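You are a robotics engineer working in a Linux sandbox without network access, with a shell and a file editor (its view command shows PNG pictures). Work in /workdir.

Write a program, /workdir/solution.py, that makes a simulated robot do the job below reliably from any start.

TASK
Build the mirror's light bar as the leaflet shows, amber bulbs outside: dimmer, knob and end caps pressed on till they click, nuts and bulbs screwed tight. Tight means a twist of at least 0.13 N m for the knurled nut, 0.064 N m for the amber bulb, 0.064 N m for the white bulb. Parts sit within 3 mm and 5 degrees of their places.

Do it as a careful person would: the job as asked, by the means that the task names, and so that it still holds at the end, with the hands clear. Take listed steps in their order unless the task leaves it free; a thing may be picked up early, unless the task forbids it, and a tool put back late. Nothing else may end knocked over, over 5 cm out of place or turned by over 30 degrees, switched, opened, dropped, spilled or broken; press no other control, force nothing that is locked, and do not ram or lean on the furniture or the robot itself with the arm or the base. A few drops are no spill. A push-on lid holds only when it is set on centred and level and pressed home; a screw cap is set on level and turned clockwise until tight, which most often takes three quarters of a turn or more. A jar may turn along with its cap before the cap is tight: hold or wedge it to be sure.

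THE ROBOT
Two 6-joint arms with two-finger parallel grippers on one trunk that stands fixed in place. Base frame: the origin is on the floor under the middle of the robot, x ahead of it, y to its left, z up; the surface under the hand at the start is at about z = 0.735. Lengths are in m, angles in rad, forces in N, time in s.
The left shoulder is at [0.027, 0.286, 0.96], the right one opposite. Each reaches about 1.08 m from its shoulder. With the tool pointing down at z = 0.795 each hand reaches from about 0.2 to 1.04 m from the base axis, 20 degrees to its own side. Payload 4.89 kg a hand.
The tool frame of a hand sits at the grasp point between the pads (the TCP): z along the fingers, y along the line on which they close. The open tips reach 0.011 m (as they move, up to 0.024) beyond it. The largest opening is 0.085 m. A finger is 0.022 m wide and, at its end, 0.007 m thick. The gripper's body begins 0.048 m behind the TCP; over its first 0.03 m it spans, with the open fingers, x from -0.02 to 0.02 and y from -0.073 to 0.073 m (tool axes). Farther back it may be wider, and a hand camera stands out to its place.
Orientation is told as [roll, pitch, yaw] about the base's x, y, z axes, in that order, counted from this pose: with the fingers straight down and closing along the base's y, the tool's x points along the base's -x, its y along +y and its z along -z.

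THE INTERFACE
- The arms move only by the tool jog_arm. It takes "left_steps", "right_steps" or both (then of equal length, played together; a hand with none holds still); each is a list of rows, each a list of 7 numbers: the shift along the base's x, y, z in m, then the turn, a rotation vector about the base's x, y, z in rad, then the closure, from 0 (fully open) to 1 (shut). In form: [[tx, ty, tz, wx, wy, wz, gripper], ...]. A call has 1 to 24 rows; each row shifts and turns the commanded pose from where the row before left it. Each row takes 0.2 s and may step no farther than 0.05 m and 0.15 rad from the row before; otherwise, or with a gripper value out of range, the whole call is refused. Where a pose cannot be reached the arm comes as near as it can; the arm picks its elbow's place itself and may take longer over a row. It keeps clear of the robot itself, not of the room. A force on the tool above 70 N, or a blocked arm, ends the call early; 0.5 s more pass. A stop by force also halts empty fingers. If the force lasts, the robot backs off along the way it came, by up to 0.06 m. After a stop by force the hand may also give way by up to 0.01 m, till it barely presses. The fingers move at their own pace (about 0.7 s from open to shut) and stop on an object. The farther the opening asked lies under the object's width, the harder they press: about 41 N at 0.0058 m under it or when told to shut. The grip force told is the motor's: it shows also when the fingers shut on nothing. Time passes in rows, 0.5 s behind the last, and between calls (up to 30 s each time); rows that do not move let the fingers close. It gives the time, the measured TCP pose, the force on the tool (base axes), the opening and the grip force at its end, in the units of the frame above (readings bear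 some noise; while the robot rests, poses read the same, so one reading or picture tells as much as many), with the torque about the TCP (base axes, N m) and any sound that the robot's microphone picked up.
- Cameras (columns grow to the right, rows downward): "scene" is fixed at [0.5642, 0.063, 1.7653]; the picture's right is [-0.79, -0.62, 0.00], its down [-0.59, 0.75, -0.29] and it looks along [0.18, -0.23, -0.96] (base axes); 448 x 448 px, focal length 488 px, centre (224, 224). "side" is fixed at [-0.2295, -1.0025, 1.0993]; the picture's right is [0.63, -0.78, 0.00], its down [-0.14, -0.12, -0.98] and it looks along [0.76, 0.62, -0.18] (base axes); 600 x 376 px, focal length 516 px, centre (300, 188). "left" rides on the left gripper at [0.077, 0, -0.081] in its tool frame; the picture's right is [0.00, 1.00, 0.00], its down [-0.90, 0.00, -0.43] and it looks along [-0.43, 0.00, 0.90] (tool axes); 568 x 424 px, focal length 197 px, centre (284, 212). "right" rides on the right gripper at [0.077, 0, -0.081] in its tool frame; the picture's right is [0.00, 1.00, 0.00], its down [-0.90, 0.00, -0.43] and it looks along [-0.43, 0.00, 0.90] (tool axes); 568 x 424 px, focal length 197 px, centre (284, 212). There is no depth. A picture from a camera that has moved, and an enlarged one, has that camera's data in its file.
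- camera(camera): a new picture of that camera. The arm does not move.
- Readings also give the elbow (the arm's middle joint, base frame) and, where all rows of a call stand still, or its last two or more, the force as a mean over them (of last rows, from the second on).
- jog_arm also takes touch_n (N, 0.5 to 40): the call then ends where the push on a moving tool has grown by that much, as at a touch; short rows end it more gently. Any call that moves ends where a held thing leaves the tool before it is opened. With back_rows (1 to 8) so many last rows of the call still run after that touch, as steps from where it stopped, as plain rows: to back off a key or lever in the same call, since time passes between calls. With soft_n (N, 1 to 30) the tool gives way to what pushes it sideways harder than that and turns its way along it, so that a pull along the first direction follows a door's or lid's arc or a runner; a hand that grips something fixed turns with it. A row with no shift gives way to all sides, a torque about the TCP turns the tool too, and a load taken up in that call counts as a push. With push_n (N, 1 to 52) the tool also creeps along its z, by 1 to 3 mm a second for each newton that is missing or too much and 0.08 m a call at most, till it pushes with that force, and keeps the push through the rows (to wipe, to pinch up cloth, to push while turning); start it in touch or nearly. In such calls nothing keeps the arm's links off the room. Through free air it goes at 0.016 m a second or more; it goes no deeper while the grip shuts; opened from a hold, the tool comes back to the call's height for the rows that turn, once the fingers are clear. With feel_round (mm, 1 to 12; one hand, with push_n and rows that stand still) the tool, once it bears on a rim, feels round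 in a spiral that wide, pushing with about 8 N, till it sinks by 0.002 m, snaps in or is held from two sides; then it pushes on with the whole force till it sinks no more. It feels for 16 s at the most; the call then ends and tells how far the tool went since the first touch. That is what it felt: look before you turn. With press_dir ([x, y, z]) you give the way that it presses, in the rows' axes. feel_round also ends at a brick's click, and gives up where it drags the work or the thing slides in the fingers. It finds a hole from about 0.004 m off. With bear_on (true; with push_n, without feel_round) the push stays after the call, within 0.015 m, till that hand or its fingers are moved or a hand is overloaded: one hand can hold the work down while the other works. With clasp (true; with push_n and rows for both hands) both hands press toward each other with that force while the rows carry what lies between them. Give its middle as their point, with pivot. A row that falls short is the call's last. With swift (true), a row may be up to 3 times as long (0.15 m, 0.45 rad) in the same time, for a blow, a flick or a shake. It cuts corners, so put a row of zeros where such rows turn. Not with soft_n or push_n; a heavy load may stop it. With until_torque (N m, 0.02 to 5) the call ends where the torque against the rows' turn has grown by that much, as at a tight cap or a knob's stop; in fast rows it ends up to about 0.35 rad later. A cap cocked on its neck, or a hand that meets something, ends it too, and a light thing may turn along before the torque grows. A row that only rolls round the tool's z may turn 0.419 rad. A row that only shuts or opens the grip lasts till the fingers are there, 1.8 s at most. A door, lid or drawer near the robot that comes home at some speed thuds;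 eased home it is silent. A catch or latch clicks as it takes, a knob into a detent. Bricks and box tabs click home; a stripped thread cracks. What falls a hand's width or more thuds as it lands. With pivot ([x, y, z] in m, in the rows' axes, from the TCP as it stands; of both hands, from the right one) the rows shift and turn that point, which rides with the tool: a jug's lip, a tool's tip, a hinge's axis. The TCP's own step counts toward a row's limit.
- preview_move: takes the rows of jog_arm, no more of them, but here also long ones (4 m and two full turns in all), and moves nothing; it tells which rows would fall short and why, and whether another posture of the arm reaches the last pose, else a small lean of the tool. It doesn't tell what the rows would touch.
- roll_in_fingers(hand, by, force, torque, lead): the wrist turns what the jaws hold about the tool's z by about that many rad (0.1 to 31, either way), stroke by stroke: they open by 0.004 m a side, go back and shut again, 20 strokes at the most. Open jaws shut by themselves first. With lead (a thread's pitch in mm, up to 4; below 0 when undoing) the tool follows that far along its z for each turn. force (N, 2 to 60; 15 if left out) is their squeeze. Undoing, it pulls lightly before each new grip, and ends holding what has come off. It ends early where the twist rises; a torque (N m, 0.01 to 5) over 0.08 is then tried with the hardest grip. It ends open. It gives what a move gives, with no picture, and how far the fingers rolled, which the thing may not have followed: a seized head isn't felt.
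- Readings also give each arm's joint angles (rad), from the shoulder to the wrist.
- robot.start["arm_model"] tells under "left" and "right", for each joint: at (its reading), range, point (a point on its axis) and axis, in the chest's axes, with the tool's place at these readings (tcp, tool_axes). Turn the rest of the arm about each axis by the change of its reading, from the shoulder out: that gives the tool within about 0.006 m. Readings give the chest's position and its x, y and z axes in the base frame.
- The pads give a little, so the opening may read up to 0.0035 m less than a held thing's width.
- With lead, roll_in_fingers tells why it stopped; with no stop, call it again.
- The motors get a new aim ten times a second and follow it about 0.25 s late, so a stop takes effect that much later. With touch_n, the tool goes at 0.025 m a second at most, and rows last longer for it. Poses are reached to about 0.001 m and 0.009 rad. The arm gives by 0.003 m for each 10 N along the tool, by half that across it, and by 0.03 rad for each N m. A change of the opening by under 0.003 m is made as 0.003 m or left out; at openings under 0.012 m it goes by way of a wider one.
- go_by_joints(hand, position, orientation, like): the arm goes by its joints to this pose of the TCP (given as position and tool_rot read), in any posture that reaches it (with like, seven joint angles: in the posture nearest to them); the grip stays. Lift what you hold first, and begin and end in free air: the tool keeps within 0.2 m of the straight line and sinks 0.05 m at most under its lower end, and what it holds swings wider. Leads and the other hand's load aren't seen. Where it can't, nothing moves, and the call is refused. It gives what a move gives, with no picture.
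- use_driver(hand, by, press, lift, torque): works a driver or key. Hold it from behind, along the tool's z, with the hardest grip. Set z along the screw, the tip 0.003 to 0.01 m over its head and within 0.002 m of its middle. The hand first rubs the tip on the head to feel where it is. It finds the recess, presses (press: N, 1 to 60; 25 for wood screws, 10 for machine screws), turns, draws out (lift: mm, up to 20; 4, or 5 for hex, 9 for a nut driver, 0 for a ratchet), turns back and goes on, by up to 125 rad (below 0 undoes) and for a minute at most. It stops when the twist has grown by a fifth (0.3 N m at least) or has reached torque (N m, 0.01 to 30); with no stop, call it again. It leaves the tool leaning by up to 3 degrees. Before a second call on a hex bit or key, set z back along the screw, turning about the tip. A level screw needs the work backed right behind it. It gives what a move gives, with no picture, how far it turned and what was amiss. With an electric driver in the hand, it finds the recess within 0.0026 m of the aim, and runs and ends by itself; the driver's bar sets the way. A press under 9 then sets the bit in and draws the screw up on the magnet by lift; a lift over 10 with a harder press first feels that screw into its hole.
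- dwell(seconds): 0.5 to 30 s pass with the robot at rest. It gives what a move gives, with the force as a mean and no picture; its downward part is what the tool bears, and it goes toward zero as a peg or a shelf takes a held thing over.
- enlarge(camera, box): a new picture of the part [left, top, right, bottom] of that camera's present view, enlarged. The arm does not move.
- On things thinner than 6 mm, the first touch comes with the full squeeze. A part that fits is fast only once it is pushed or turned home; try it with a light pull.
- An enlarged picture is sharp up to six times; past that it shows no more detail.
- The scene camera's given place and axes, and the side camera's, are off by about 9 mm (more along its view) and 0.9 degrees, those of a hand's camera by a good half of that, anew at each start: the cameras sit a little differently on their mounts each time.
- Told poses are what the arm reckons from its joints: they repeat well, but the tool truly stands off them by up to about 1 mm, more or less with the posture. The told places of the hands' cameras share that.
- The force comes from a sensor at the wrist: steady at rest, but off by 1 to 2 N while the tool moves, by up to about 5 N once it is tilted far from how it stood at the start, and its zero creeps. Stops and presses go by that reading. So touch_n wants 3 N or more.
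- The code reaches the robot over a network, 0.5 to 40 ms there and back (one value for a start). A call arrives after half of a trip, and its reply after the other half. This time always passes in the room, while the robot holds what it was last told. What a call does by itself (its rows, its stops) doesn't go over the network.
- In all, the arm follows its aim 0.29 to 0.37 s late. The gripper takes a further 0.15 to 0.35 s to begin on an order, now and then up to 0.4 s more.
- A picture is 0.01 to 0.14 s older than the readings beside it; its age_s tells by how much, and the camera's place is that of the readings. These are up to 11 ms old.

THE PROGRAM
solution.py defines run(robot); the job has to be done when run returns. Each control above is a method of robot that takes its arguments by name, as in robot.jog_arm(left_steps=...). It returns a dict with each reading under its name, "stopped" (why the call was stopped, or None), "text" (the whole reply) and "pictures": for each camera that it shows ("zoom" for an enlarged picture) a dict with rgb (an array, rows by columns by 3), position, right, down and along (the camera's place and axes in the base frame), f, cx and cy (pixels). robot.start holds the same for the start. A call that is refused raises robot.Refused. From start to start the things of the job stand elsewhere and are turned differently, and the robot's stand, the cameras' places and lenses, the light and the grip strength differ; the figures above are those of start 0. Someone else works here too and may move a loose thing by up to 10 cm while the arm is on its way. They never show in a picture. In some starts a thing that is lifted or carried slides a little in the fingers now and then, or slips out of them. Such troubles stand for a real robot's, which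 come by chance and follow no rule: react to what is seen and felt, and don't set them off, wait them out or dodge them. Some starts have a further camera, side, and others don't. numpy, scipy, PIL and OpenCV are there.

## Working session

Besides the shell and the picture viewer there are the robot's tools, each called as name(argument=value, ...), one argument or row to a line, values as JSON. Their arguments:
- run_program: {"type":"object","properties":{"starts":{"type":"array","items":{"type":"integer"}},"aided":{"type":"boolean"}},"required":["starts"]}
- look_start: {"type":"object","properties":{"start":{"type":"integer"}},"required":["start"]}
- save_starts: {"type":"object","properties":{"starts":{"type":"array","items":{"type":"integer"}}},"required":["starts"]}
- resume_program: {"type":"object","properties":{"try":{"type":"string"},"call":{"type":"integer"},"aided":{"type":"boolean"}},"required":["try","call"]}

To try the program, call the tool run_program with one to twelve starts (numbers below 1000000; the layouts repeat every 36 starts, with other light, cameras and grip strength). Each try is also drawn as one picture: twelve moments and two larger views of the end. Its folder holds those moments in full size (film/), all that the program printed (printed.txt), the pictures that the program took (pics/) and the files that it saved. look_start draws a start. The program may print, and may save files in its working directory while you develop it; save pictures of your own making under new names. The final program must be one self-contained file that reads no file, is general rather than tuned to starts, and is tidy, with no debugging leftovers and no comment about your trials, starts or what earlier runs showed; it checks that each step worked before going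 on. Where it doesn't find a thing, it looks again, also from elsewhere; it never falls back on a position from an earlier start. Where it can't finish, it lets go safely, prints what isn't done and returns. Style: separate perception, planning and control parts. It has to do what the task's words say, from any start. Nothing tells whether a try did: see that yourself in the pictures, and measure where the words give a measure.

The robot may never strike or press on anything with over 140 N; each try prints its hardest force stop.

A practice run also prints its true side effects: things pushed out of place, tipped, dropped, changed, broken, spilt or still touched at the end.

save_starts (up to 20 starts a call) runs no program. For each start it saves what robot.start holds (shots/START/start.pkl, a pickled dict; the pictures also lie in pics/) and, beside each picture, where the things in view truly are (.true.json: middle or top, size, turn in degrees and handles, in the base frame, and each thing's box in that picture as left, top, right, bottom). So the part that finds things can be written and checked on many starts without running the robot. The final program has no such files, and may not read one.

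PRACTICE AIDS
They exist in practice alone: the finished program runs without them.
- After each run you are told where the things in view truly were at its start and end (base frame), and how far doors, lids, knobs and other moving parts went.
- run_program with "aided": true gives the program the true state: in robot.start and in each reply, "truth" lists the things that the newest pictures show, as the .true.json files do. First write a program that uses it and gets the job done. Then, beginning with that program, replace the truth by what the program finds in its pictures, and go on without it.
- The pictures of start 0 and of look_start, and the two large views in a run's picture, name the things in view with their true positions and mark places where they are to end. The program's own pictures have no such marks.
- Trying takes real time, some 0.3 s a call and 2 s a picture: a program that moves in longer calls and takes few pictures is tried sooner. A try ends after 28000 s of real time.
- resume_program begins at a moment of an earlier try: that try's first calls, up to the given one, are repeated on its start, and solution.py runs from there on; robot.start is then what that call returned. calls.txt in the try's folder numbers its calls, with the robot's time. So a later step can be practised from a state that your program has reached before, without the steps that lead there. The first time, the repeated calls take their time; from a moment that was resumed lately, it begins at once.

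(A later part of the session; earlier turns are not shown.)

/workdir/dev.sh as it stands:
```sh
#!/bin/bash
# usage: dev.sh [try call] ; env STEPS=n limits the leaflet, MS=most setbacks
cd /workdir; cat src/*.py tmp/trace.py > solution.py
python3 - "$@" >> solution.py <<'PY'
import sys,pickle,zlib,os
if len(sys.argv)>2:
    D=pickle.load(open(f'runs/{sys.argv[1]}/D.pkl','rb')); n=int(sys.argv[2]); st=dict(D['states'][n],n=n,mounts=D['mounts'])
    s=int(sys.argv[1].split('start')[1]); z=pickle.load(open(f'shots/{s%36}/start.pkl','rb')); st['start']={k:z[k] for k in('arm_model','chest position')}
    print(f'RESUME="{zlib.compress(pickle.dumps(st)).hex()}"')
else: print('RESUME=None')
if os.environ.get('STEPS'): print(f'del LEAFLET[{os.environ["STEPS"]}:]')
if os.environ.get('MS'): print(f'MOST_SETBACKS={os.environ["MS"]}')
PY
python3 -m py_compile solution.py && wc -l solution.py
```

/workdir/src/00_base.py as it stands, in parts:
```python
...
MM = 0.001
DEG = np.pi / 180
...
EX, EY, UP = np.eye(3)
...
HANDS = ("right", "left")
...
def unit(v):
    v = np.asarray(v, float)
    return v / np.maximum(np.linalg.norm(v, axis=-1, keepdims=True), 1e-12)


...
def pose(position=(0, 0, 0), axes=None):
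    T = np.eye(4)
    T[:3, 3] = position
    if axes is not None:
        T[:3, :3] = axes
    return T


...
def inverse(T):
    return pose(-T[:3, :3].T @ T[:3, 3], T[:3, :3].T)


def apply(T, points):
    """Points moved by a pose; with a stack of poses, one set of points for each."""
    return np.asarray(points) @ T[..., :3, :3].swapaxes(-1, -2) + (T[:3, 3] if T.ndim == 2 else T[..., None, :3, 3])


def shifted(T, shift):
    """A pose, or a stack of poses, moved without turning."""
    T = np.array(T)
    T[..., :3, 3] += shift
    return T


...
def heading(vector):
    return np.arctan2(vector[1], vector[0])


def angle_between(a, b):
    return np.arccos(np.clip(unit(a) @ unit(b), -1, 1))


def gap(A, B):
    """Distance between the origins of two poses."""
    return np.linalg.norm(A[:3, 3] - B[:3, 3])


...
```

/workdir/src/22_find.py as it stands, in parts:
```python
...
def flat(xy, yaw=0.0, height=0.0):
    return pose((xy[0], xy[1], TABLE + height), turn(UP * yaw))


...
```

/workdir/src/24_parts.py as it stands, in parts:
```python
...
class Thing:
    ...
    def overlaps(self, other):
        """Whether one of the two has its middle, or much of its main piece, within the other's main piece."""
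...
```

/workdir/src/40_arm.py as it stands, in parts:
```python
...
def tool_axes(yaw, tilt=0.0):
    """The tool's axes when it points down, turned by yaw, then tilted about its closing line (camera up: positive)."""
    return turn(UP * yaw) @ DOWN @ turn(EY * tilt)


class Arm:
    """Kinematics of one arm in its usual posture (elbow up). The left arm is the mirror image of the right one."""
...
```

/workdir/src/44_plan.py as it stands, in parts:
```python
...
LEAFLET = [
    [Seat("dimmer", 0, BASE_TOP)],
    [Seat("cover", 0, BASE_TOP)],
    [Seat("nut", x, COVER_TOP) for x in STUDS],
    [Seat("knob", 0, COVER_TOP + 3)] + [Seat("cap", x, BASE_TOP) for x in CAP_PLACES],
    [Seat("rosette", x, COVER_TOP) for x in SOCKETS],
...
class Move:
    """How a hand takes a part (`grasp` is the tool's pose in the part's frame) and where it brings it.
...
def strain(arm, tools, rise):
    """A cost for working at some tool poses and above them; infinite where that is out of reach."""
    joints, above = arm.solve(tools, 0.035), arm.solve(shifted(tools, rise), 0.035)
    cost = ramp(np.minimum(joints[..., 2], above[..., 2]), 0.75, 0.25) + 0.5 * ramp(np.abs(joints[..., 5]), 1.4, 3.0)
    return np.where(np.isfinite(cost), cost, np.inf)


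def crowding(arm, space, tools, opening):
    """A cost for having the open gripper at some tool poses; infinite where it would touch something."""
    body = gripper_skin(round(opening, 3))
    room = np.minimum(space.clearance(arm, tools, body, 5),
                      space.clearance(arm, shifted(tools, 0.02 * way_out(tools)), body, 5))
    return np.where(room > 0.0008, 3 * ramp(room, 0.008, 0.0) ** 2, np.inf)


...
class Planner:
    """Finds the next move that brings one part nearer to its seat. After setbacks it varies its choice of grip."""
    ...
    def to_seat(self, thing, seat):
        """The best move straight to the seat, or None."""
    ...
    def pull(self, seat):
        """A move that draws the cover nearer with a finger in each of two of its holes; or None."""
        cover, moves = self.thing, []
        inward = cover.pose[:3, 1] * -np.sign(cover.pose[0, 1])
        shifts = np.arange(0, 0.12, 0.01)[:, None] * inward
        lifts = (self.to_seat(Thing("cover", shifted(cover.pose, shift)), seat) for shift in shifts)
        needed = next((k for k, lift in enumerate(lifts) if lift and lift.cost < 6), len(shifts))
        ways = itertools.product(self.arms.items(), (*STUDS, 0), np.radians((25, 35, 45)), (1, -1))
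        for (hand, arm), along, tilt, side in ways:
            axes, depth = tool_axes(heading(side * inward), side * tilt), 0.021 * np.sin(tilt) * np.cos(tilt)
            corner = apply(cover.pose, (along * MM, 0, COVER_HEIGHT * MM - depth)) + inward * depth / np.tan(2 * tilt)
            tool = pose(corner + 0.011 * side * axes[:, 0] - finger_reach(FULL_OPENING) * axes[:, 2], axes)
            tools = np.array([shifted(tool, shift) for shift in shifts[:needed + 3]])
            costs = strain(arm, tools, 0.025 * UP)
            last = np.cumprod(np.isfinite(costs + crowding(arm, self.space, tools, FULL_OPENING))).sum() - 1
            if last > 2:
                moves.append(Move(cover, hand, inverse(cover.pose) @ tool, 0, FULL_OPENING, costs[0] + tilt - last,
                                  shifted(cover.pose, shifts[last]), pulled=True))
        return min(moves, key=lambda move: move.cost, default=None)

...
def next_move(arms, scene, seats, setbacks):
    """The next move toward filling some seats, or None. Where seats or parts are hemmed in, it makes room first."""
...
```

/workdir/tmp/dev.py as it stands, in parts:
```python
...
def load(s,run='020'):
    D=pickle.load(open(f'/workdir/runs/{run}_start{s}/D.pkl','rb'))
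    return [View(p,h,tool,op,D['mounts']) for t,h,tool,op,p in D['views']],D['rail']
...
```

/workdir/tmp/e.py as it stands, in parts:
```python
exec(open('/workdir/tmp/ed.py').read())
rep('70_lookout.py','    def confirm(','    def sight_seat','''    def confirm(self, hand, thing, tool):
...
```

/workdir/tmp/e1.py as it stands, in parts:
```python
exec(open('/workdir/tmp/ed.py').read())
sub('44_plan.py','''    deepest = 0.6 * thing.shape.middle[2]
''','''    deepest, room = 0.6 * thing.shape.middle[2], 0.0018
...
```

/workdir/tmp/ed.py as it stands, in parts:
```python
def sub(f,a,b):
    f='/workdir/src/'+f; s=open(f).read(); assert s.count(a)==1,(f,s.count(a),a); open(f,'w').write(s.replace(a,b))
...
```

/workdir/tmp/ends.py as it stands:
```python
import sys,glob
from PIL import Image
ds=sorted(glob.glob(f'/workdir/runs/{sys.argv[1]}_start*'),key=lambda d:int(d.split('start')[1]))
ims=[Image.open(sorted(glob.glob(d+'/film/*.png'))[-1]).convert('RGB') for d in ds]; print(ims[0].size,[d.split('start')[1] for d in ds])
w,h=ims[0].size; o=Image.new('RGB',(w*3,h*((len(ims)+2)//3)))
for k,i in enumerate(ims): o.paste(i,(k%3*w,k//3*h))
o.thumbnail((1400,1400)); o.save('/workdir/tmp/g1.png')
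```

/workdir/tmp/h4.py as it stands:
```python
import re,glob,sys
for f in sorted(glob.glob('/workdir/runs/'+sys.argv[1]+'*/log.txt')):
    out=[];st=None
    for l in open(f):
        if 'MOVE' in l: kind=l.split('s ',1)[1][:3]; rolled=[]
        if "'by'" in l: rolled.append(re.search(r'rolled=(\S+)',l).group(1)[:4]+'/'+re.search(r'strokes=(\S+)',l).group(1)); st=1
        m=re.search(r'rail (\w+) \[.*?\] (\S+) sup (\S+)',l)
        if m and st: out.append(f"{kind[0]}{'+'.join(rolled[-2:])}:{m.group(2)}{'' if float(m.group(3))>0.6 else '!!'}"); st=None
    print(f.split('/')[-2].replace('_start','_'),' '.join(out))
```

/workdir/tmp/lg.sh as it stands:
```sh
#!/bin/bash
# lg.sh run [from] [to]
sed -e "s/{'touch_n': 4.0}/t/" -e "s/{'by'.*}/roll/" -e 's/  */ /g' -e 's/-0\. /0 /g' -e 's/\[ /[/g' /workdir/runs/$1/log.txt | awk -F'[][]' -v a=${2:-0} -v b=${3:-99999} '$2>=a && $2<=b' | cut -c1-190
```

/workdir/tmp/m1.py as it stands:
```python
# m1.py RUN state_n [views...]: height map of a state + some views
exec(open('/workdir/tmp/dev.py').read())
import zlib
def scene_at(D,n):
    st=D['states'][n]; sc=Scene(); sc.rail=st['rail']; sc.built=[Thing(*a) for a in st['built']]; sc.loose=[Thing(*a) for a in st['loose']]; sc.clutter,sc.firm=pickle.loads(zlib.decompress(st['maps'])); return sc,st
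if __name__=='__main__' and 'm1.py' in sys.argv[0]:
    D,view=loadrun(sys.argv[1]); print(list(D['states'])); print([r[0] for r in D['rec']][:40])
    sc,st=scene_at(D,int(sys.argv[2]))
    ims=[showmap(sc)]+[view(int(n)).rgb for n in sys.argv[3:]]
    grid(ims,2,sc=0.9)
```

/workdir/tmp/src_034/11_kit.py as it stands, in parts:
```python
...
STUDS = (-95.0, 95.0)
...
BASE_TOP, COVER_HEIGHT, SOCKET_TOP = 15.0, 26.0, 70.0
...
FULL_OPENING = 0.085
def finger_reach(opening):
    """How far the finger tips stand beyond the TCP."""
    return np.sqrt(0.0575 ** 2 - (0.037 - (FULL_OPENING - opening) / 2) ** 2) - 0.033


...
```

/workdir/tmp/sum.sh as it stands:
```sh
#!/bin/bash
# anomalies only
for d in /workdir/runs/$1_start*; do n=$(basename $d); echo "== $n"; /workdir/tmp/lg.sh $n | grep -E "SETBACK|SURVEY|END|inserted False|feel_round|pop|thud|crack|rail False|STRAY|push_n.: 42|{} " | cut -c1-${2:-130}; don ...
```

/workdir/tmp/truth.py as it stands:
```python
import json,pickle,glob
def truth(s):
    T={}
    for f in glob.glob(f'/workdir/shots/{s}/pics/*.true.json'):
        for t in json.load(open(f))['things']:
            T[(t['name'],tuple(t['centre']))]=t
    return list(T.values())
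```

run_program(
  starts=[70,64,65,44,51,52],
)

```text
start 70: the program ran to its end; ended at 1968 s after 603 calls; force stops 0; side effects: none; picture: runs/035_start70/film.png
truly, at the start (base frame, m): lamp rail middle [0.789, -0.288, 0.77], turned -91.0 degrees; steel cover middle [0.87, -0.26, 0.748], turned -90.0 degrees; brass rosette middle [0.59, -0.057, 0.74], turned 67.0 degrees; lamp sleeve middle [0.621, -0.5, 0.746], turned -7.0 degrees; brass rosette middle [0.589, -0.24, 0.74], turned 138.0 degrees; lamp sleeve middle [0.64, -0.434, 0.746], turned -2.0 degrees; brass rosette middle [0.686, -0.185, 0.74], turned 78.0 degrees; lamp sleeve middle [0.591, -0.613, 0.746], turned 131.0 degrees; brass rosette middle [0.708, -0.401, 0.74], turned -158.0 degrees; lamp sleeve middle [0.872, -0.589, 0.746], turned 52.0 degrees; dimmer module middle [0.701, -0.533, 0.75], turned 4.0 degrees; knurled nut middle [0.602, -0.366, 0.743], turned -24.0 degrees; end cap middle [0.955, 0.007, 0.743], turned 136.0 degrees; knurled nut middle [0.727, -0.471, 0.743], turned -94.0 degrees; end cap middle [0.943, -0.52, 0.743], turned -18.0 degrees; dimmer knob middle [0.936, -0.364, 0.743], turned -40.0 degrees
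truly, at the end (base frame, m): lamp rail middle [0.793, -0.288, 0.77], turned -92.0 degrees; steel cover middle [0.793, -0.288, 0.763], turned -92.0 degrees; brass rosette middle [0.798, -0.145, 0.781], turned 159.0 degrees; lamp sleeve middle [0.794, -0.24, 0.797], turned 21.0 degrees; brass rosette middle [0.791, -0.335, 0.781], turned 138.0 degrees; lamp sleeve middle [0.798, -0.145, 0.797], turned 53.0 degrees; brass rosette middle [0.795, -0.24, 0.781], turned 16.0 degrees; lamp sleeve middle [0.788, -0.43, 0.797], turned 173.0 degrees; brass rosette middle [0.788, -0.43, 0.781], turned 166.0 degrees; lamp sleeve middle [0.792, -0.336, 0.797], turned 171.0 degrees; dimmer module middle [0.794, -0.288, 0.77], turned 88.0 degrees; knurled nut middle [0.797, -0.193, 0.784], turned 54.0 degrees; end cap middle [0.8, -0.09, 0.764], turned -92.0 degrees; knurled nut middle [0.79, -0.383, 0.784], turned -155.0 degrees; end cap middle [0.786, -0.485, 0.764], turned 88.0 degrees; dimmer knob middle [0.794, -0.288, 0.787], turned 50.0 degrees
Setback: the nut is not where it was.
The light bar is built.

start 64: the program ran to its end; ended at 1700 s after 508 calls; force stops 0; side effects: none; picture: runs/035_start64/film.png
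truly, at the start (base frame, m): lamp rail middle [0.74, -0.205, 0.77], turned 89.0 degrees; steel cover middle [0.859, -0.179, 0.748], turned -96.0 degrees; brass rosette middle [0.564, 0.049, 0.74], turned -165.0 degrees; lamp sleeve middle [0.626, -0.308, 0.746], turned -87.0 degrees; brass rosette middle [0.55, -0.147, 0.74], turned -172.0 degrees; lamp sleeve middle [0.786, -0.46, 0.746], turned 124.0 degrees; brass rosette middle [0.544, -0.246, 0.74], turned -119.0 degrees; lamp sleeve middle [0.632, -0.403, 0.746], turned -104.0 degrees; brass rosette middle [0.622, -0.133, 0.74], turned -113.0 degrees; lamp sleeve middle [0.866, -0.484, 0.746], turned -36.0 degrees; dimmer module middle [0.595, -0.505, 0.75], turned -1.0 degrees; knurled nut middle [0.581, -0.315, 0.743], turned -105.0 degrees; end cap middle [0.731, 0.035, 0.749], turned -72.0 degrees; knurled nut middle [0.51, -0.398, 0.743], turned -119.0 degrees; end cap middle [0.706, -0.497, 0.743], turned -82.0 degrees; dimmer knob middle [0.568, -0.406, 0.743], turned -1.0 degrees
truly, at the end (base frame, m): lamp rail middle [0.74, -0.209, 0.77], turned 88.0 degrees; steel cover middle [0.741, -0.209, 0.763], turned -92.0 degrees; brass rosette middle [0.746, -0.066, 0.781], turned -123.0 degrees; lamp sleeve middle [0.746, -0.067, 0.797], turned -43.0 degrees; brass rosette middle [0.738, -0.256, 0.781], turned -83.0 degrees; lamp sleeve middle [0.738, -0.257, 0.797], turned 96.0 degrees; brass rosette middle [0.735, -0.351, 0.781], turned -62.0 degrees; lamp sleeve middle [0.742, -0.162, 0.797], turned 42.0 degrees; brass rosette middle [0.742, -0.161, 0.781], turned 169.0 degrees; lamp sleeve middle [0.735, -0.351, 0.797], turned -22.0 degrees; dimmer module middle [0.741, -0.209, 0.77], turned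 88.0 degrees; knurled nut middle [0.744, -0.114, 0.784], turned -61.0 degrees; end cap middle [0.748, -0.012, 0.764], turned -92.0 degrees; knurled nut middle [0.737, -0.304, 0.784], turned 174.0 degrees; end cap middle [0.733, -0.406, 0.764], turned 88.0 degrees; dimmer knob middle [0.741, -0.209, 0.787], turned 86.0 degrees
The light bar is built.

start 65: the program ran to its end; ended at 1862 s after 552 calls; force stops 0; side effects: none; picture: runs/035_start65/film.png
truly, at the start (base frame, m): lamp rail middle [0.808, -0.12, 0.77], turned -90.0 degrees; steel cover middle [0.913, -0.113, 0.748], turned -88.0 degrees; brass rosette middle [0.673, 0.111, 0.74], turned 139.0 degrees; lamp sleeve middle [0.734, -0.44, 0.746], turned 27.0 degrees; brass rosette middle [0.643, 0.013, 0.74], turned -70.0 degrees; lamp sleeve middle [0.736, -0.313, 0.746], turned -95.0 degrees; brass rosette middle [0.729, -0.14, 0.74], turned 8.0 degrees; lamp sleeve middle [0.849, -0.412, 0.746], turned 127.0 degrees; brass rosette middle [0.732, 0.008, 0.74], turned 110.0 degrees; lamp sleeve middle [0.967, -0.42, 0.746], turned -62.0 degrees; dimmer module middle [0.658, -0.316, 0.75], turned -87.0 degrees; knurled nut middle [0.682, -0.221, 0.743], turned -70.0 degrees; end cap middle [0.913, 0.262, 0.743], turned -164.0 degrees; knurled nut middle [0.911, -0.354, 0.743], turned 145.0 degrees; end cap middle [0.973, -0.349, 0.743], turned -96.0 degrees; dimmer knob middle [0.985, -0.248, 0.743], turned -139.0 degrees
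truly, at the end (base frame, m): lamp rail middle [0.808, -0.119, 0.77], turned -91.0 degrees; steel cover middle [0.808, -0.118, 0.763], turned -91.0 degrees; brass rosette middle [0.81, 0.024, 0.781], turned 4.0 degrees; lamp sleeve middle [0.805, -0.261, 0.797], turned 54.0 degrees; brass rosette middle [0.808, -0.072, 0.781], turned -86.0 degrees; lamp sleeve middle [0.809, 0.023, 0.797], turned -125.0 degrees; brass rosette middle [0.805, -0.261, 0.781], turned 53.0 degrees; lamp sleeve middle [0.808, -0.071, 0.797], turned 140.0 degrees; brass rosette middle [0.806, -0.167, 0.781], turned 94.0 degrees; lamp sleeve middle [0.807, -0.166, 0.797], turned 47.0 degrees; dimmer module middle [0.808, -0.119, 0.77], turned -91.0 degrees; knurled nut middle [0.809, -0.024, 0.784], turned -178.0 degrees; end cap middle [0.805, -0.317, 0.764], turned 89.0 degrees; knurled nut middle [0.806, -0.214, 0.784], turned -131.0 degrees; end cap middle [0.811, 0.079, 0.764], turned 89.0 degrees; dimmer knob middle [0.808, -0.119, 0.787], turned -60.0 degrees
The light bar is built.

start 44: the program ran to its end; ended at 1894 s after 592 calls; force stops 0; side effects: none; picture: runs/035_start44/film.png
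truly, at the start (base frame, m): lamp rail middle [0.805, -0.21, 0.77], turned -90.0 degrees; steel cover middle [0.918, -0.201, 0.748], turned -88.0 degrees; brass rosette middle [0.647, -0.014, 0.74], turned -101.0 degrees; lamp sleeve middle [0.651, -0.36, 0.746], turned 10.0 degrees; brass rosette middle [0.734, -0.03, 0.74], turned -83.0 degrees; lamp sleeve middle [0.642, -0.533, 0.746], turned -99.0 degrees; brass rosette middle [0.645, -0.282, 0.74], turned 12.0 degrees; lamp sleeve middle [0.973, -0.502, 0.746], turned -15.0 degrees; brass rosette middle [0.725, -0.225, 0.74], turned -162.0 degrees; lamp sleeve middle [0.712, -0.372, 0.746], turned 41.0 degrees; dimmer module middle [0.632, -0.173, 0.75], turned 114.0 degrees; knurled nut middle [0.692, -0.156, 0.743], turned -92.0 degrees; end cap middle [0.99, -0.002, 0.743], turned -1.0 degrees; knurled nut middle [0.984, -0.342, 0.743], turned 141.0 degrees; end cap middle [0.703, -0.462, 0.743], turned -73.0 degrees; dimmer knob middle [0.836, -0.485, 0.743], turned -105.0 degrees
truly, at the end (base frame, m): lamp rail middle [0.806, -0.209, 0.77], turned -90.0 degrees; steel cover middle [0.806, -0.209, 0.763], turned -90.0 degrees; brass rosette middle [0.805, -0.067, 0.781], turned -73.0 degrees; lamp sleeve middle [0.805, -0.066, 0.797], turned -51.0 degrees; brass rosette middle [0.806, -0.162, 0.781], turned 37.0 degrees; lamp sleeve middle [0.806, -0.351, 0.797], turned -24.0 degrees; brass rosette middle [0.806, -0.351, 0.781], turned -139.0 degrees; lamp sleeve middle [0.806, -0.257, 0.797], turned 2.0 degrees; brass rosette middle [0.806, -0.256, 0.781], turned -60.0 degrees; lamp sleeve middle [0.805, -0.162, 0.797], turned 61.0 degrees; dimmer module middle [0.806, -0.209, 0.77], turned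 90.0 degrees; knurled nut middle [0.806, -0.114, 0.784], turned 100.0 degrees; end cap middle [0.806, -0.012, 0.764], turned -90.0 degrees; knurled nut middle [0.806, -0.304, 0.784], turned 26.0 degrees; end cap middle [0.806, -0.407, 0.764], turned 90.0 degrees; dimmer knob middle [0.806, -0.209, 0.787], turned -90.0 degrees
Setback: the nut is not where it was.
The light bar is built.

start 51: the program ran to its end; ended at 1882 s after 577 calls; force stops 0; side effects: none; picture: runs/035_start51/film.png
truly, at the start (base frame, m): lamp rail middle [0.85, -0.168, 0.77], turned -91.0 degrees; steel cover middle [1.011, -0.171, 0.748], turned -95.0 degrees; brass rosette middle [0.665, 0.197, 0.74], turned 88.0 degrees; lamp sleeve middle [0.722, -0.288, 0.746], turned 29.0 degrees; brass rosette middle [0.726, -0.024, 0.74], turned -151.0 degrees; lamp sleeve middle [0.76, -0.419, 0.746], turned 99.0 degrees; brass rosette middle [0.691, -0.119, 0.74], turned -84.0 degrees; lamp sleeve middle [1.005, -0.488, 0.746], turned 116.0 degrees; brass rosette middle [0.758, -0.133, 0.74], turned 81.0 degrees; lamp sleeve middle [0.864, -0.482, 0.746], turned 141.0 degrees; dimmer module middle [0.713, -0.504, 0.75], turned 171.0 degrees; knurled nut middle [0.68, -0.234, 0.743], turned -17.0 degrees; end cap middle [0.907, 0.185, 0.743], turned 91.0 degrees; knurled nut middle [0.917, -0.187, 0.743], turned 0.0 degrees; end cap middle [0.955, -0.396, 0.743], turned -88.0 degrees; dimmer knob middle [0.782, -0.288, 0.743], turned -68.0 degrees
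truly, at the end (base frame, m): lamp rail middle [0.85, -0.168, 0.77], turned -92.0 degrees; steel cover middle [0.85, -0.168, 0.763], turned -92.0 degrees; brass rosette middle [0.854, -0.026, 0.781], turned 100.0 degrees; lamp sleeve middle [0.854, -0.026, 0.797], turned 105.0 degrees; brass rosette middle [0.851, -0.121, 0.781], turned -150.0 degrees; lamp sleeve middle [0.851, -0.12, 0.797], turned -172.0 degrees; brass rosette middle [0.848, -0.216, 0.781], turned -50.0 degrees; lamp sleeve middle [0.845, -0.31, 0.797], turned -159.0 degrees; brass rosette middle [0.845, -0.31, 0.781], turned 62.0 degrees; lamp sleeve middle [0.848, -0.216, 0.797], turned -69.0 degrees; dimmer module middle [0.85, -0.168, 0.77], turned 88.0 degrees; knurled nut middle [0.847, -0.263, 0.784], turned -55.0 degrees; end cap middle [0.856, 0.029, 0.764], turned 88.0 degrees; knurled nut middle [0.853, -0.073, 0.784], turned -53.0 degrees; end cap middle [0.843, -0.365, 0.764], turned -92.0 degrees; dimmer knob middle [0.85, -0.168, 0.787], turned -129.0 degrees
The light bar is built.

start 52: the program ran to its end; ended at 2038 s after 647 calls; force stops 0; side effects: none; picture: runs/035_start52/film.png
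truly, at the start (base frame, m): lamp rail middle [0.855, -0.06, 0.77], turned -90.0 degrees; steel cover middle [1.041, -0.093, 0.748], turned 91.0 degrees; brass rosette middle [0.667, 0.143, 0.74], turned -10.0 degrees; lamp sleeve middle [0.851, -0.333, 0.746], turned -44.0 degrees; brass rosette middle [0.718, -0.18, 0.74], turned -11.0 degrees; lamp sleeve middle [0.704, -0.4, 0.746], turned -139.0 degrees; brass rosette middle [0.776, -0.011, 0.74], turned 102.0 degrees; lamp sleeve middle [0.955, -0.366, 0.746], turned -19.0 degrees; brass rosette middle [0.675, -0.031, 0.74], turned -100.0 degrees; lamp sleeve middle [0.966, -0.206, 0.746], turned 15.0 degrees; dimmer module middle [0.705, -0.276, 0.75], turned -78.0 degrees; knurled nut middle [0.791, -0.189, 0.743], turned 8.0 degrees; end cap middle [0.663, 0.273, 0.743], turned -162.0 degrees; knurled nut middle [0.775, -0.315, 0.743], turned 97.0 degrees; end cap middle [0.926, -0.284, 0.743], turned 7.0 degrees; dimmer knob middle [0.948, -0.076, 0.743], turned 165.0 degrees
truly, at the end (base frame, m): lamp rail middle [0.855, -0.059, 0.77], turned -90.0 degrees; steel cover middle [0.855, -0.06, 0.763], turned 90.0 degrees; brass rosette middle [0.854, 0.083, 0.781], turned -114.0 degrees; lamp sleeve middle [0.855, -0.012, 0.797], turned -90.0 degrees; brass rosette middle [0.855, -0.201, 0.781], turned -6.0 degrees; lamp sleeve middle [0.855, -0.201, 0.797], turned -109.0 degrees; brass rosette middle [0.854, -0.012, 0.781], turned -2.0 degrees; lamp sleeve middle [0.855, -0.106, 0.797], turned 27.0 degrees; brass rosette middle [0.855, -0.106, 0.781], turned -113.0 degrees; lamp sleeve middle [0.854, 0.083, 0.797], turned -101.0 degrees; dimmer module middle [0.855, -0.059, 0.77], turned 90.0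 degrees; knurled nut middle [0.854, 0.036, 0.784], turned -41.0 degrees; end cap middle [0.854, 0.139, 0.764], turned -90.0 degrees; knurled nut middle [0.855, -0.154, 0.784], turned 24.0 degrees; end cap middle [0.855, -0.256, 0.764], turned -90.0 degrees; dimmer knob middle [0.855, -0.059, 0.787], turned -105.0 degrees
Setback: no way is found to bring the cover at +0 mm.
The light bar is built.
```

```bash
cd /workdir && tmp/sum.sh 035 120 | grep -v "rail False"; python3 tmp/ends.py 035; python3 tmp/h4.py 035; tmp/lg.sh 035_start52 39 170 | grep -E "MOVE|SETB|SURV" | cut -c1-150
```

```text
== 035_start44
[40] SURVEY 389s [0.8056, -0.2105] 90.0 19 19 cov:0.86 rac:0.72 sle:0.98 kno:0.98 cap:0.94 cap:0.93 sle:0.93 nut:0.92 sl
[129] SETBACK the nut is not where it was
[171] SURVEY 653s [0.8056, -0.21] 90.1 16 16 rac:0.73 cap:0.98 kno:0.97 sle:0.97 sle:0.96 sle:0.95 nut:0.92 cap:0.90 sle
[592] END 1377s
== 035_start51
[40] SURVEY 378s [0.8492, -0.168] 88.4 19 19 cov:0.80 rac:0.69 sle:0.97 cap:0.97 sle:0.96 kno:0.95 sle:0.94 nut:0.90 amb
[577] END 1318s
== 035_start52
[39] SURVEY 378s [0.8548, -0.0602] 90.1 19 19 cov:0.86 rac:0.76 sle:0.98 kno:0.98 sle:0.97 sle:0.97 cap:0.96 nut:0.95 sl
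[97] SETBACK no way is found to bring the cover at +0 mm
[136] SURVEY 545s [0.8552, -0.0601] 90.1 18 18 cov:0.88 rac:0.76 sle:0.99 sle:0.99 sle:0.98 kno:0.97 cap:0.96 nut:0.94 s
[647] END 1433s
== 035_start64
[40] SURVEY 382s [0.7405, -0.205] 88.9 19 19 cov:0.91 rac:0.61 sle:0.99 kno:0.97 sle:0.96 sle:0.95 cap:0.87 cap:0.86 amb
[508] END 1186s
== 035_start65
[39] SURVEY 373s [0.808, -0.1194] 89.6 19 19 cov:0.92 rac:0.64 sle:0.99 kno:0.99 sle:0.97 cap:0.95 sle:0.91 sle:0.88 dim
[229] l {} z 39.6 F [-1.2 1. 5.1] op 0.0581 pop 
[234] l {} z 39.6 F [0.1 0.7 1.4] op 0.0581 pop 
[235] l {} z 39.6 F [-0.2 0.4 1. ] op 0.0648 snap 
[552] END 1295s
== 035_start70
[40] SURVEY 390s [0.7899, -0.2881] 88.8 19 19 cov:0.85 rac:0.53 sle:0.99 kno:0.99 cap:0.98 sle:0.97 cap:0.97 nut:0.86 ro
[141] SETBACK the nut is not where it was
[183] SURVEY 669s [0.79, -0.288] 88.7 16 16 rac:0.46 sle:0.96 kno:0.96 sle:0.95 sle:0.95 cap:0.94 cap:0.92 sle:0.84 nut:
[603] END 1439s
(640, 400) ['44', '51', '52', '64', '65', '70']
035_44 n0.50/1+0.15/2:0.11 n0.50/1+0.14/2:-0.06 a0.50/1+0.14/2:-0.12 w0.50/1+0.15/2:0.22 a0.50/1+0.14/2:0.28 w0.50/1+0.14/2:0.1
035_51 n0.50/1+0.14/2:-0.22 n0.50/1+0.14/2:0.2 a0.50/1+0.14/2:-0.03 a0.50/1+0.14/2:0.16 w0.50/1+0.14/2:-0.08 w0.50/1+0.14/2:-0.06
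035_52 n0.50/1+0.14/2:0.08 n0.50/1+0.01/2:0.07 a0.50/1+0.14/2:0.01 a0.50/1+0.14/2:0.17 w0.50/1+0.14/2:0.2 w0.50/1+0.15/2:0.39
035_64 n0.50/1+0.14/2:-0.86 n0.50/1+0.14/2:0.12 a0.50/1+0.15/2:-0.15 w0.50/1+0.15/2:-0.16 w0.50/1+0.15/2:0.47 a0.50/1+0.15/2:0.61
035_65 n0.50/1+0.0/2:-0.34 n0.50/1+0.0/2:0.26 a0.50/1+0.14/2:0.05 w0.50/1+0.12/2:0.1 w0.50/1+0.12/2:-0.13 a0.50/1+0.0/2:0.52
035_70 n0.50/1+0.01/2:-0.16 n0.50/1+0.14/2:-0.59 a0.50/1+0.14/2:-0.17 w0.50/1+0.14/2:-0.11 a0.50/1+0.14/2:-0.2 w0.50/1+0.14/2:0.07
[39] SURVEY 378s [0.8548, -0.0602] 90.1 19 19 cov:0.86 rac:0.76 sle:0.98 kno:0.98 sle:0.97 sle:0.97 cap:0.96 nut:0.95 sle:0.93 nut:0.90 whi:0.87 ros:0
[39] MOVE 380s dimmer right at [0.716, -0.275] tilt 45,45 cost 3.5 -> [0.74, -0.094]
[53] MOVE 401s dimmer right at [0.74, -0.094] tilt 0,0 cost 0.1 -> the dimmer at +0 mm
[77] MOVE 425s sleeve right at [0.966, -0.206] tilt 12,12 cost 0.2 -> [0.738, -0.096]
[90] MOVE 436s cover right at [1.041, -0.093] tilt 25,25 cost -2.6 -> pull
[97] SETBACK no way is found to bring the cover at +0 mm
[136] SURVEY 545s [0.8552, -0.0601] 90.1 18 18 cov:0.88 rac:0.76 sle:0.99 sle:0.99 sle:0.98 kno:0.97 cap:0.96 nut:0.94 sle:0.92 nut:0.87 whi:0.86 ros:
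[136] MOVE 547s knob right at [0.948, -0.076] tilt 12,12 cost 0.8 -> [0.694, -0.26]
[149] MOVE 563s cap right at [0.927, -0.284] tilt 0,0 cost 0.3 -> [0.686, -0.314]
[162] MOVE 573s cover right at [1.01, -0.093] tilt 35,35 cost -3.5 -> pull
[170] MOVE 580s cover right at [0.97, -0.091] tilt 25,25 cost 1.9 -> the cover at +0 mm
```

View /workdir/tmp/g1.png

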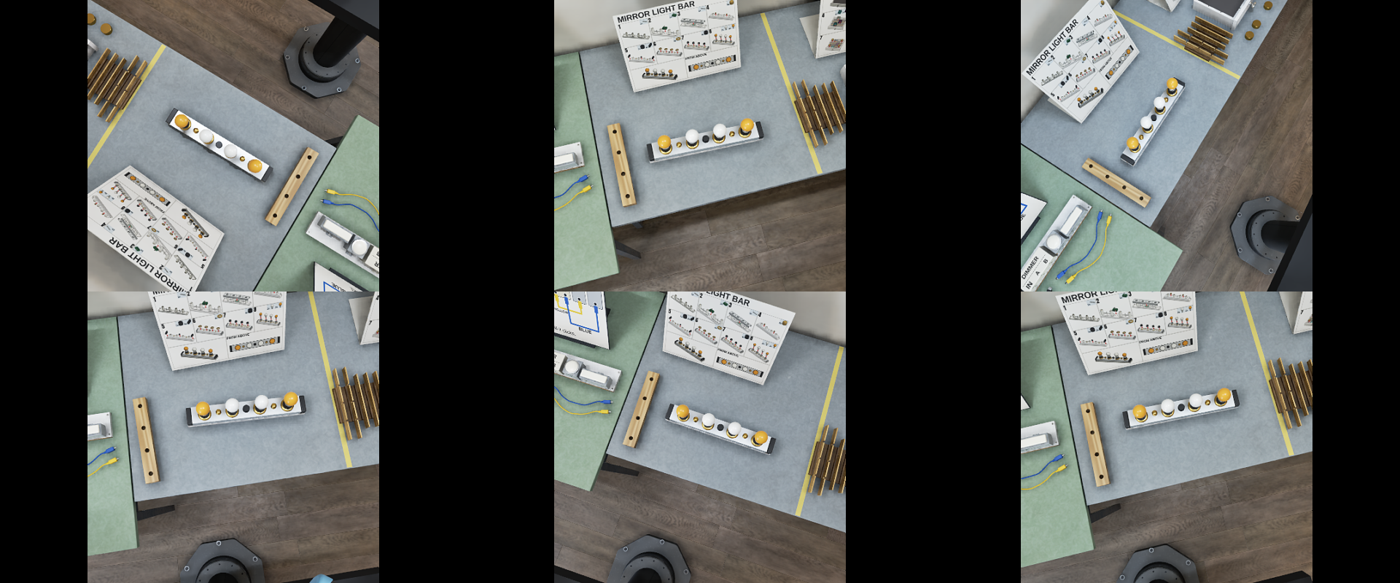

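```bash
cd /workdir && tmp/lg.sh 035_start65 214 240 | cut -c1-130; tmp/lg.sh 035_start52 90 97 | cut -c1-150; cat tmp/p5.py; sed -n 40,200p tmp/dev.py | grep -n "^def " 
```

```text
[214] opening 0.1 force 36.3
[217] held cap fit [-0.4 0.1 0.7 -0.1 -0.9 0.1] sup 0.95 n 105 spread [0.5 0.4 0.6 0.4 1.3 0.4]
[217] rail True [-0.3 0.8 0. ] -0.09 sup 0.96 n 137 [0.5 0.1]
[219] held cap fit [-0.3 0.1 0.7 -0.1 -0.8 0.1] sup 0.91 n 100 spread [0.5 0.4 0.5 0.4 1.3 0.4]
[221] l t z 56.9 F [-0.4 -0.1 0.8] op 0.0581 
[221] feel err [-0.3 0.2 -0.1 -0.1 0. 0.2]
[223] l t z 50.0 F [-1. 0.5 1.2] op 0.0581 TOUCH stopped in row 4 (left hand)=the force on the tool changed by as much as was aske
[223] feel err [0.6 -0.1 13. 0 0. -0.3]
[224] l {'push_n': 11} z 40.6 F [-1.9 1.1 6.8] op 0.0581 
[225] l {'push_n': 11} z 40.4 F [-2.9 1.5 10.7] op 0.0581 
[227] eased z 40.7 [-1.2 0.8 3.6]
[227] inserted True [0.4 -0.2 0.7 0 0. -0.3]
[228] l {'push_n': 12} z 39.7 F [-3.8 1.8 12.1] op 0.0581 snap 
[229] l {} z 39.6 F [-1.2 1. 5.1] op 0.0581 pop 
[230] eased z 39.6 [-0.5 0.5 3.5]
[231] l {'push_n': 26} z 39.5 F [-7. 3.5 25.6] op 0.0581 snap 
[234] l {} z 39.6 F [0.1 0.7 1.4] op 0.0581 pop 
[234] eased z 39.6 [0.1 0.7 1.4]
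[235] l {} z 39.6 F [-0.2 0.4 1. ] op 0.0648 snap 
[238] rail False [0.4 -0.3 0. ] -0.09 sup 0.91 n 40 [2.14 0.28]
[238] seated? [0.4 0.8 -0.1 0.2 -0.2 -0.1] 0.82
[238] MOVE 712s knob right at [0.984, -0.249] tilt 12,12 cost 2.0 -> [0.664, -0.066]
[90] MOVE 436s cover right at [1.041, -0.093] tilt 25,25 cost -2.6 -> pull
[95] r t z 32.8 F [0.6 0. -0.2] op 0.0851 
[95] feel err [0.2 -0.6 0.1 0.1 0 0.3]
[96] r {'touch_n': 20} z 32.9 F [2.1 0.4 0.4] op 0.0851 
[97] SETBACK no way is found to bring the cover at +0 mm
# p5.py RUN state: replay planning from a saved state to the end
exec(open('/workdir/tmp/m1.py').read()); exec(open('/workdir/tmp/p4.py').read().split("if 'p4.py'")[0].split('\n',1)[1])
def replay(run,n,steps=7,dbg=True):
    D=pickle.load(open(f'/workdir/runs/{run}/D.pkl','rb')); n=n if n in D['states'] else min(k for k in D['states'] if k>=max(n,1)); sc,st=scene_at(D,n)
    s=int(run.split('start')[1]); z=pickle.load(open(f'/workdir/shots/{s%36}/start.pkl','rb')); arms={h:Arm(z,h) for h in HANDS}; out=[]; T0=time.time()
    for step in LEAFLET[:steps]:
        seats=[x for x in step if (x.kind,x.x) in st['open']]
        for k in range(14):
            if not seats: break
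            m=next_move(arms,sc,seats,0)
            if m is None:
                out.append(f'FAIL{[x.kind for x in seats]}')
                if dbg: debug(arms,sc,seats)
                break
            th=m.thing; tp=th.pose@m.grasp; tq=m.goal@inverse(m.askew)@m.grasp
            tl=lambda T:f'{angle_between(T[:3,2],-UP)/DEG:.0f}'
            if m.cost>3 or not m.seat: out.append(th.kind[:3]+f':{m.hand[0].upper()}{m.cost:.1f}'+(f'({tl(tp)},{tl(tq)})' if tl(tp)+tl(tq)!='00' else '')+('n' if m.opening-m.width<0.01 else '')+('' if sc.wary else '!')+('skew' if np.linalg.norm(turn_vector(m.askew))>0.01 else '')+('' if m.seat else f'pull{gap(m.goal,th.pose):.2f}' if m.pulled else '>'))
            if m.seat: seats.remove(m.seat); sc.loose.remove(th); sc.built.append(Thing(th.kind,m.seat.pose))
            else: th.pose=shifted(m.goal,-0.01*m.pulled*unit((m.goal-th.pose)[:3,3]))
    return f'{run} {n} {time.time()-T0:.0f}s '+' '.join(out)
if 'p5.py' in sys.argv[0]: print(replay(sys.argv[1],*map(int,sys.argv[2:])))
4:def load2(s):
9:def load3(s):
13:def showmap(sc,H=None):
18:def loadrun(name):
24:def overlay(D,v):
```

```bash
cd /workdir && cat tmp/p4.py | head -40; python3 - <<'E'
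import pickle,numpy as np
D=pickle.load(open('runs/035_start52/D.pkl','rb'))
for n in sorted(D['states']):
    if 70<n<175:
        print(n,[(k,p[:2,3].round(4).tolist(),round(np.degrees(np.arctan2(p[1,0],p[0,0])),1)) for k,p,m,e in D['states'][n]['loose'] if p[0,3]>0.9])
E
python3 tmp/p5.py 035_start52 97 2
```

```text
exec(open('/workdir/tmp/dev.py').read())
def debug(arms,sc,seats):
    for sc.wary in (True,False):
      for thing,seat in pairings(sc,seats):
        cl=copy.copy(sc); cl.loose=[o for o in sc.loose if o is thing or o.kind in('rack','cover')]
        P=Planner(arms,cl,thing); m=P.toward(seat)
        print(sc.wary,thing.kind,thing.middle.round(3),seat,'picks',[len(P.picks(thing,up)) for up in next_ups(thing)],'seat free',bool(Planner(arms,sc,thing).to_seat(Thing(seat.kind,sc.rail@seat.pose),seat)),'cleared',m and (round(m.cost,1),m.hand,m.seat,m.goal[:2,3].round(3)))
        if m:
            L=headroom(arms,m)
            for o in sc.loose:
                sk=apply(o.pose,o.shape.skin)
                if o not in cl.loose and np.any(sk[:,2]>L[BENCH.index(sk)]):
                    Q=Planner(arms,sc,o); print('    blocker',o.kind,o.middle.round(3),len(Q.picks(o,next_ups(o)[-1])),len(Q.spots((0.66,o.middle[1]),L<TABLE+0.06)),bool(Q.aside(L<TABLE+0.06)))
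if 'p4.py' in sys.argv[0]:
  s=int(sys.argv[1])
  views,sc=load3(s); sc.clutter,sc.firm=pickle.load(open('tmp/maps.pkl','rb'))[s]
  for t in sc.loose: t.pose=right_way_up(views,t,sc.solids([t])).pose
  st=pickle.load(open(f'shots/{s}/start.pkl','rb')); arms={h:Arm(st,h) for h in HANDS}
  for step in LEAFLET:
    seats=list(step)
    while seats:
        m=next_move(arms,sc,seats,0)
        if m is None: debug(arms,sc,seats); sys.exit()
        if m.seat: seats.remove(m.seat); sc.loose.remove(m.thing); sc.built.append(Thing(m.thing.kind,m.seat.pose))
        else: m.thing.pose=m.goal
77 [('cover', [1.0412, -0.0928], np.float64(91.3)), ('knob', [0.9479, -0.0762], np.float64(-0.1)), ('sleeve', [0.9555, -0.3659], np.float64(2.8)), ('cap', [0.9125, -0.2863], np.float64(97.5)), ('sleeve', [0.9662, -0.2058], np.float64(1.1)), ('white bulb', [0.9845, 0.3117], np.float64(-128.0)), ('amber bulb', [0.908, 0.1918], np.float64(-84.7))]
90 [('cover', [1.0412, -0.0928], np.float64(91.3)), ('knob', [0.9479, -0.0762], np.float64(-0.1)), ('sleeve', [0.9555, -0.3659], np.float64(2.8)), ('cap', [0.9125, -0.2863], np.float64(97.5)), ('white bulb', [0.9845, 0.3117], np.float64(-128.0)), ('amber bulb', [0.908, 0.1918], np.float64(-84.7))]
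97 [('cover', [1.0112, -0.0936], np.float64(91.3)), ('knob', [0.9479, -0.0762], np.float64(-0.1)), ('sleeve', [0.9555, -0.3659], np.float64(2.8)), ('cap', [0.9125, -0.2863], np.float64(97.5)), ('white bulb', [0.9845, 0.3117], np.float64(-128.0)), ('amber bulb', [0.908, 0.1918], np.float64(-84.7))]
149 [('cover', [1.0099, -0.0934], np.float64(86.1)), ('sleeve', [0.9556, -0.3659], np.float64(1.0)), ('cap', [0.9127, -0.2862], np.float64(97.5)), ('white bulb', [0.9846, 0.3098], np.float64(-126.0)), ('amber bulb', [0.908, 0.1924], np.float64(-85.3))]
162 [('cover', [1.0099, -0.0934], np.float64(86.1)), ('sleeve', [0.9556, -0.3659], np.float64(1.0)), ('white bulb', [0.9846, 0.3098], np.float64(-126.0)), ('amber bulb', [0.908, 0.1924], np.float64(-85.3))]
170 [('cover', [0.97, -0.0907], np.float64(86.1)), ('sleeve', [0.9556, -0.3659], np.float64(1.0)), ('white bulb', [0.9846, 0.3098], np.float64(-126.0)), ('amber bulb', [0.908, 0.1924], np.float64(-85.3))]
173 [('cover', [0.9637, -0.0913], np.float64(86.1)), ('sleeve', [0.9556, -0.3659], np.float64(1.0)), ('white bulb', [0.9846, 0.3098], np.float64(-126.0)), ('amber bulb', [0.908, 0.1924], np.float64(-85.3))]
True cover [ 1.011 -0.094  0.748] the cover at +0 mm picks [0] seat free True cleared None
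False cover [ 1.011 -0.094  0.748] the cover at +0 mm picks [0] seat free True cleared None
035_start52 97 5s FAIL['cover']
```

```bash
cd /workdir && cat > tmp/p7.py <<'E'
exec(open('/workdir/tmp/m1.py').read())
run,n=sys.argv[1],int(sys.argv[2])
D=pickle.load(open(f'/workdir/runs/{run}/D.pkl','rb')); sc,st=scene_at(D,n)
s=int(run.split('start')[1]); z=pickle.load(open(f'/workdir/shots/{s%36}/start.pkl','rb')); arms={h:Arm(z,h) for h in HANDS}
cover=[t for t in sc.loose if t.kind=='cover'][0]; seat=LEAFLET[1][0]
sc.loose=[o for o in sc.loose if o.kind in('rack','cover')]
P=Planner(arms,sc,cover)
inward = cover.pose[:3, 1] * -np.sign(cover.pose[0, 1]); shifts = np.arange(0, 0.12, 0.01)[:, None] * inward
print([ (lambda l:l and round(l.cost,1))(P.to_seat(Thing("cover", shifted(cover.pose, shift)), seat)) for shift in shifts])
for (hand, arm), along, tilt, side in itertools.product(arms.items(), (*STUDS, 0), np.radians((15,20,25,30, 35,40, 45)), (1, -1)):
    axes, depth = tool_axes(heading(side * inward), side * tilt), 0.021 * np.sin(tilt) * np.cos(tilt)
    corner = apply(cover.pose, (along * MM, 0, COVER_HEIGHT * MM - depth)) + inward * depth / np.tan(2 * tilt)
    tool = pose(corner + 0.011 * side * axes[:, 0] - finger_reach(FULL_OPENING) * axes[:, 2], axes)
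    tools = np.array([shifted(tool, shift) for shift in shifts])
    a=strain(arm, tools, 0.025 * UP); b=crowding(arm, P.space, tools, FULL_OPENING)
    if np.isfinite(a+b).any(): print(hand,along,round(tilt/DEG),side,''.join('r' if not np.isfinite(x) else 'c' if not np.isfinite(y) else '.' for x,y in zip(a,b)))
E
python3 tmp/p7.py 035_start52 97
```

```text
[None, None, None, None, None, np.float64(2.5), np.float64(1.6), np.float64(1.3), np.float64(2.1), None, None, None]
right -95.0 15 -1 r...........
right -95.0 20 -1 ............
right -95.0 25 -1 ..cc........
right -95.0 30 -1 .cccccc.....
right -95.0 35 -1 cccccccc...c
right -95.0 40 -1 ccccccc.cccc
right 95.0 15 1 rrrrrrr.....
right 95.0 15 -1 rrrrrrr.....
right 95.0 20 1 rrrrr.......
right 95.0 20 -1 rrrrr.......
right 95.0 25 1 rrrr........
right 95.0 25 -1 rrrr........
right 95.0 30 1 rr....cc...c
right 95.0 30 -1 rrccccc.....
right 95.0 35 1 r.....cccccc
right 95.0 35 -1 rcccccc...cc
right 95.0 40 1 ....cccccccc
right 95.0 40 -1 ccccccc.cccc
right 95.0 45 1 ...ccccccccc
right 0 15 1 rrrrrrrrrrr.
right 0 15 -1 rrr.........
right 0 20 -1 rr..........
right 0 25 -1 ..cc........
right 0 30 -1 .cccccc.....
right 0 35 -1 ccccccc....c
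right 0 40 -1 ccccccc.cccc
left 95.0 15 1 rrrrrrr.....
left 95.0 15 -1 rrrrrrr.....
left 95.0 20 1 rrrrrr......
left 95.0 20 -1 rrrrrr......
left 95.0 25 1 rrrr........
left 95.0 25 -1 rrrr........
left 95.0 30 1 rrr...cc...c
left 95.0 30 -1 rrrcccc.....
left 95.0 35 1 r.....cccccc
left 95.0 35 -1 rcccccc...cc
left 95.0 40 1 r...cccccccc
left 95.0 40 -1 rcccccc.cccc
left 95.0 45 1 ...ccccccccc
left 0 25 1 rrrrrrrrrr..
left 0 25 -1 rrrrrrrrrr..
left 0 30 1 rrrrrrrrr..c
left 0 30 -1 rrrrrrrrr...
left 0 35 -1 rrrrrrr....c
left 0 40 -1 rrrrrrr.cccc
```

```bash
cd /workdir && python3 - <<'E'
exec(open('tmp/ed.py').read())
sub('44_plan.py','''(*STUDS, 0), np.radians((25, 35, 45)), (1, -1))''','''(*STUDS, 0), np.arange(15, 46, 5) * DEG, (1, -1))''')
sub('44_plan.py','''                moves.append(Move(cover, hand, inverse(cover.pose) @ tool, 0, FULL_OPENING, costs[0] + tilt - last,
                                  shifted(cover.pose, shifts[last]), pulled=True))''','''                cost = costs[0] + abs(tilt - 25 * DEG) + abs(along) / 200 - last
                moves.append(Move(cover, hand, inverse(cover.pose) @ tool, 0, FULL_OPENING, cost,
                                  shifted(cover.pose, shifts[last]), pulled=True))''')
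E
cat > tmp/p8.py <<'E'
# sweep far cover poses
exec(open('/workdir/tmp/m1.py').read())
run,n=sys.argv[1],int(sys.argv[2])
D=pickle.load(open(f'/workdir/runs/{run}/D.pkl','rb'))
s=int(run.split('start')[1]); z=pickle.load(open(f'/workdir/shots/{s%36}/start.pkl','rb')); arms={h:Arm(z,h) for h in HANDS}
def job(a):
    x,y,yaw=a
    sc,st=scene_at(D,n); cover=[t for t in sc.loose if t.kind=='cover'][0]; cover.pose=flat((x,y),yaw*DEG)
    sc.loose=[t for t in sc.loose if t is cover or not t.overlaps(cover)]
    out=[]
    for k in range(9):
        m=next_move(arms,sc,LEAFLET[1],0)
        if m is None: out.append('FAIL'); break
        th=m.thing
        out.append(th.kind[:3]+('' if m.seat else f'pull{gap(m.goal,th.pose):.2f}/{angle_between((th.pose@m.grasp)[:3,2],-UP)/DEG:.0f}' if m.pulled else '>'))
        if m.seat: break
        th.pose=shifted(m.goal,-0.01*m.pulled*unit((m.goal-th.pose)[:3,3]))
    return f'{a} '+' '.join(out)
import multiprocessing as mp
cv2.setNumThreads(1)
for r in mp.Pool(2).imap(job,list(itertools.product((0.99,1.01,1.03,1.05,1.065),(-0.093,-0.03),(85,91,97)))): print(r,flush=True)
E
time python3 tmp/p8.py 035_start52 77
```

```text
(0.99, -0.093, 85) kno> cap> covpull0.03/20 cov
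(0.99, -0.093, 91) kno> cap> covpull0.05/20 cov
(0.99, -0.093, 97) kno> cap> covpull0.07/20 cov
(0.99, -0.03, 85) covpull0.04/20 cov
(0.99, -0.03, 91) kno> covpull0.06/20 cov
(0.99, -0.03, 97) kno> sle> covpull0.04/35 cov
(1.01, -0.093, 85) kno> cap> covpull0.05/20 cov
(1.01, -0.093, 91) kno> cap> sle> covpull0.07/20 cov
(1.01, -0.093, 97) kno> cap> sle> covpull0.09/20 cov
(1.01, -0.03, 85) kno> covpull0.06/20 cov
(1.01, -0.03, 91) kno> sle> covpull0.05/35 covpull0.04/20 cov
(1.01, -0.03, 97) kno> sle> covpull0.06/40 cov
(1.03, -0.093, 85) kno> cap> sle> covpull0.07/40 cov
(1.03, -0.093, 91) sle> covpull0.03/25 kno> cap> covpull0.07/20 cov
(1.03, -0.093, 97) kno> sle> covpull0.04/25 cap> covpull0.08/20 cov
(1.03, -0.03, 85) kno> sle> covpull0.08/25 cov
(1.03, -0.03, 91) kno> sle> covpull0.06/35 covpull0.05/20 cov
(1.03, -0.03, 97) kno> sle> covpull0.09/40 cov
(1.05, -0.093, 85) kno> cap> sle> covpull0.09/25 cov
(1.05, -0.093, 91) sle> covpull0.04/30 kno> cap> covpull0.08/20 cov
(1.05, -0.093, 97) sle> covpull0.04/30 kno> cap> covpull0.10/20 cov
(1.05, -0.03, 85) kno> sle> covpull0.08/35 covpull0.03/20 cov
(1.05, -0.03, 91) sle> covpull0.03/35 kno> covpull0.06/35 covpull0.05/20 cov
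(1.05, -0.03, 97) covpull0.04/45 kno> sle> covpull0.08/35 cov
(1.065, -0.093, 85) sle> covpull0.06/35 kno> cap> covpull0.05/25 cov
(1.065, -0.093, 91) covpull0.04/35 sle> covpull0.03/25 kno> cap> covpull0.07/20 cov
(1.065, -0.093, 97) sle> covpull0.04/45 kno> covpull0.04/25 cap> covpull0.08/20 cov
(1.065, -0.03, 85) kno> sle> covpull0.08/40 covpull0.04/20 cov
(1.065, -0.03, 91) covpull0.03/45 FAIL
(1.065, -0.03, 97) FAIL
real	2m11.467s
user	3m46.971s
sys	0m30.249s
```

```bash
cd /workdir && MS=6 ./dev.sh
```

```text
2459 solution.py
```

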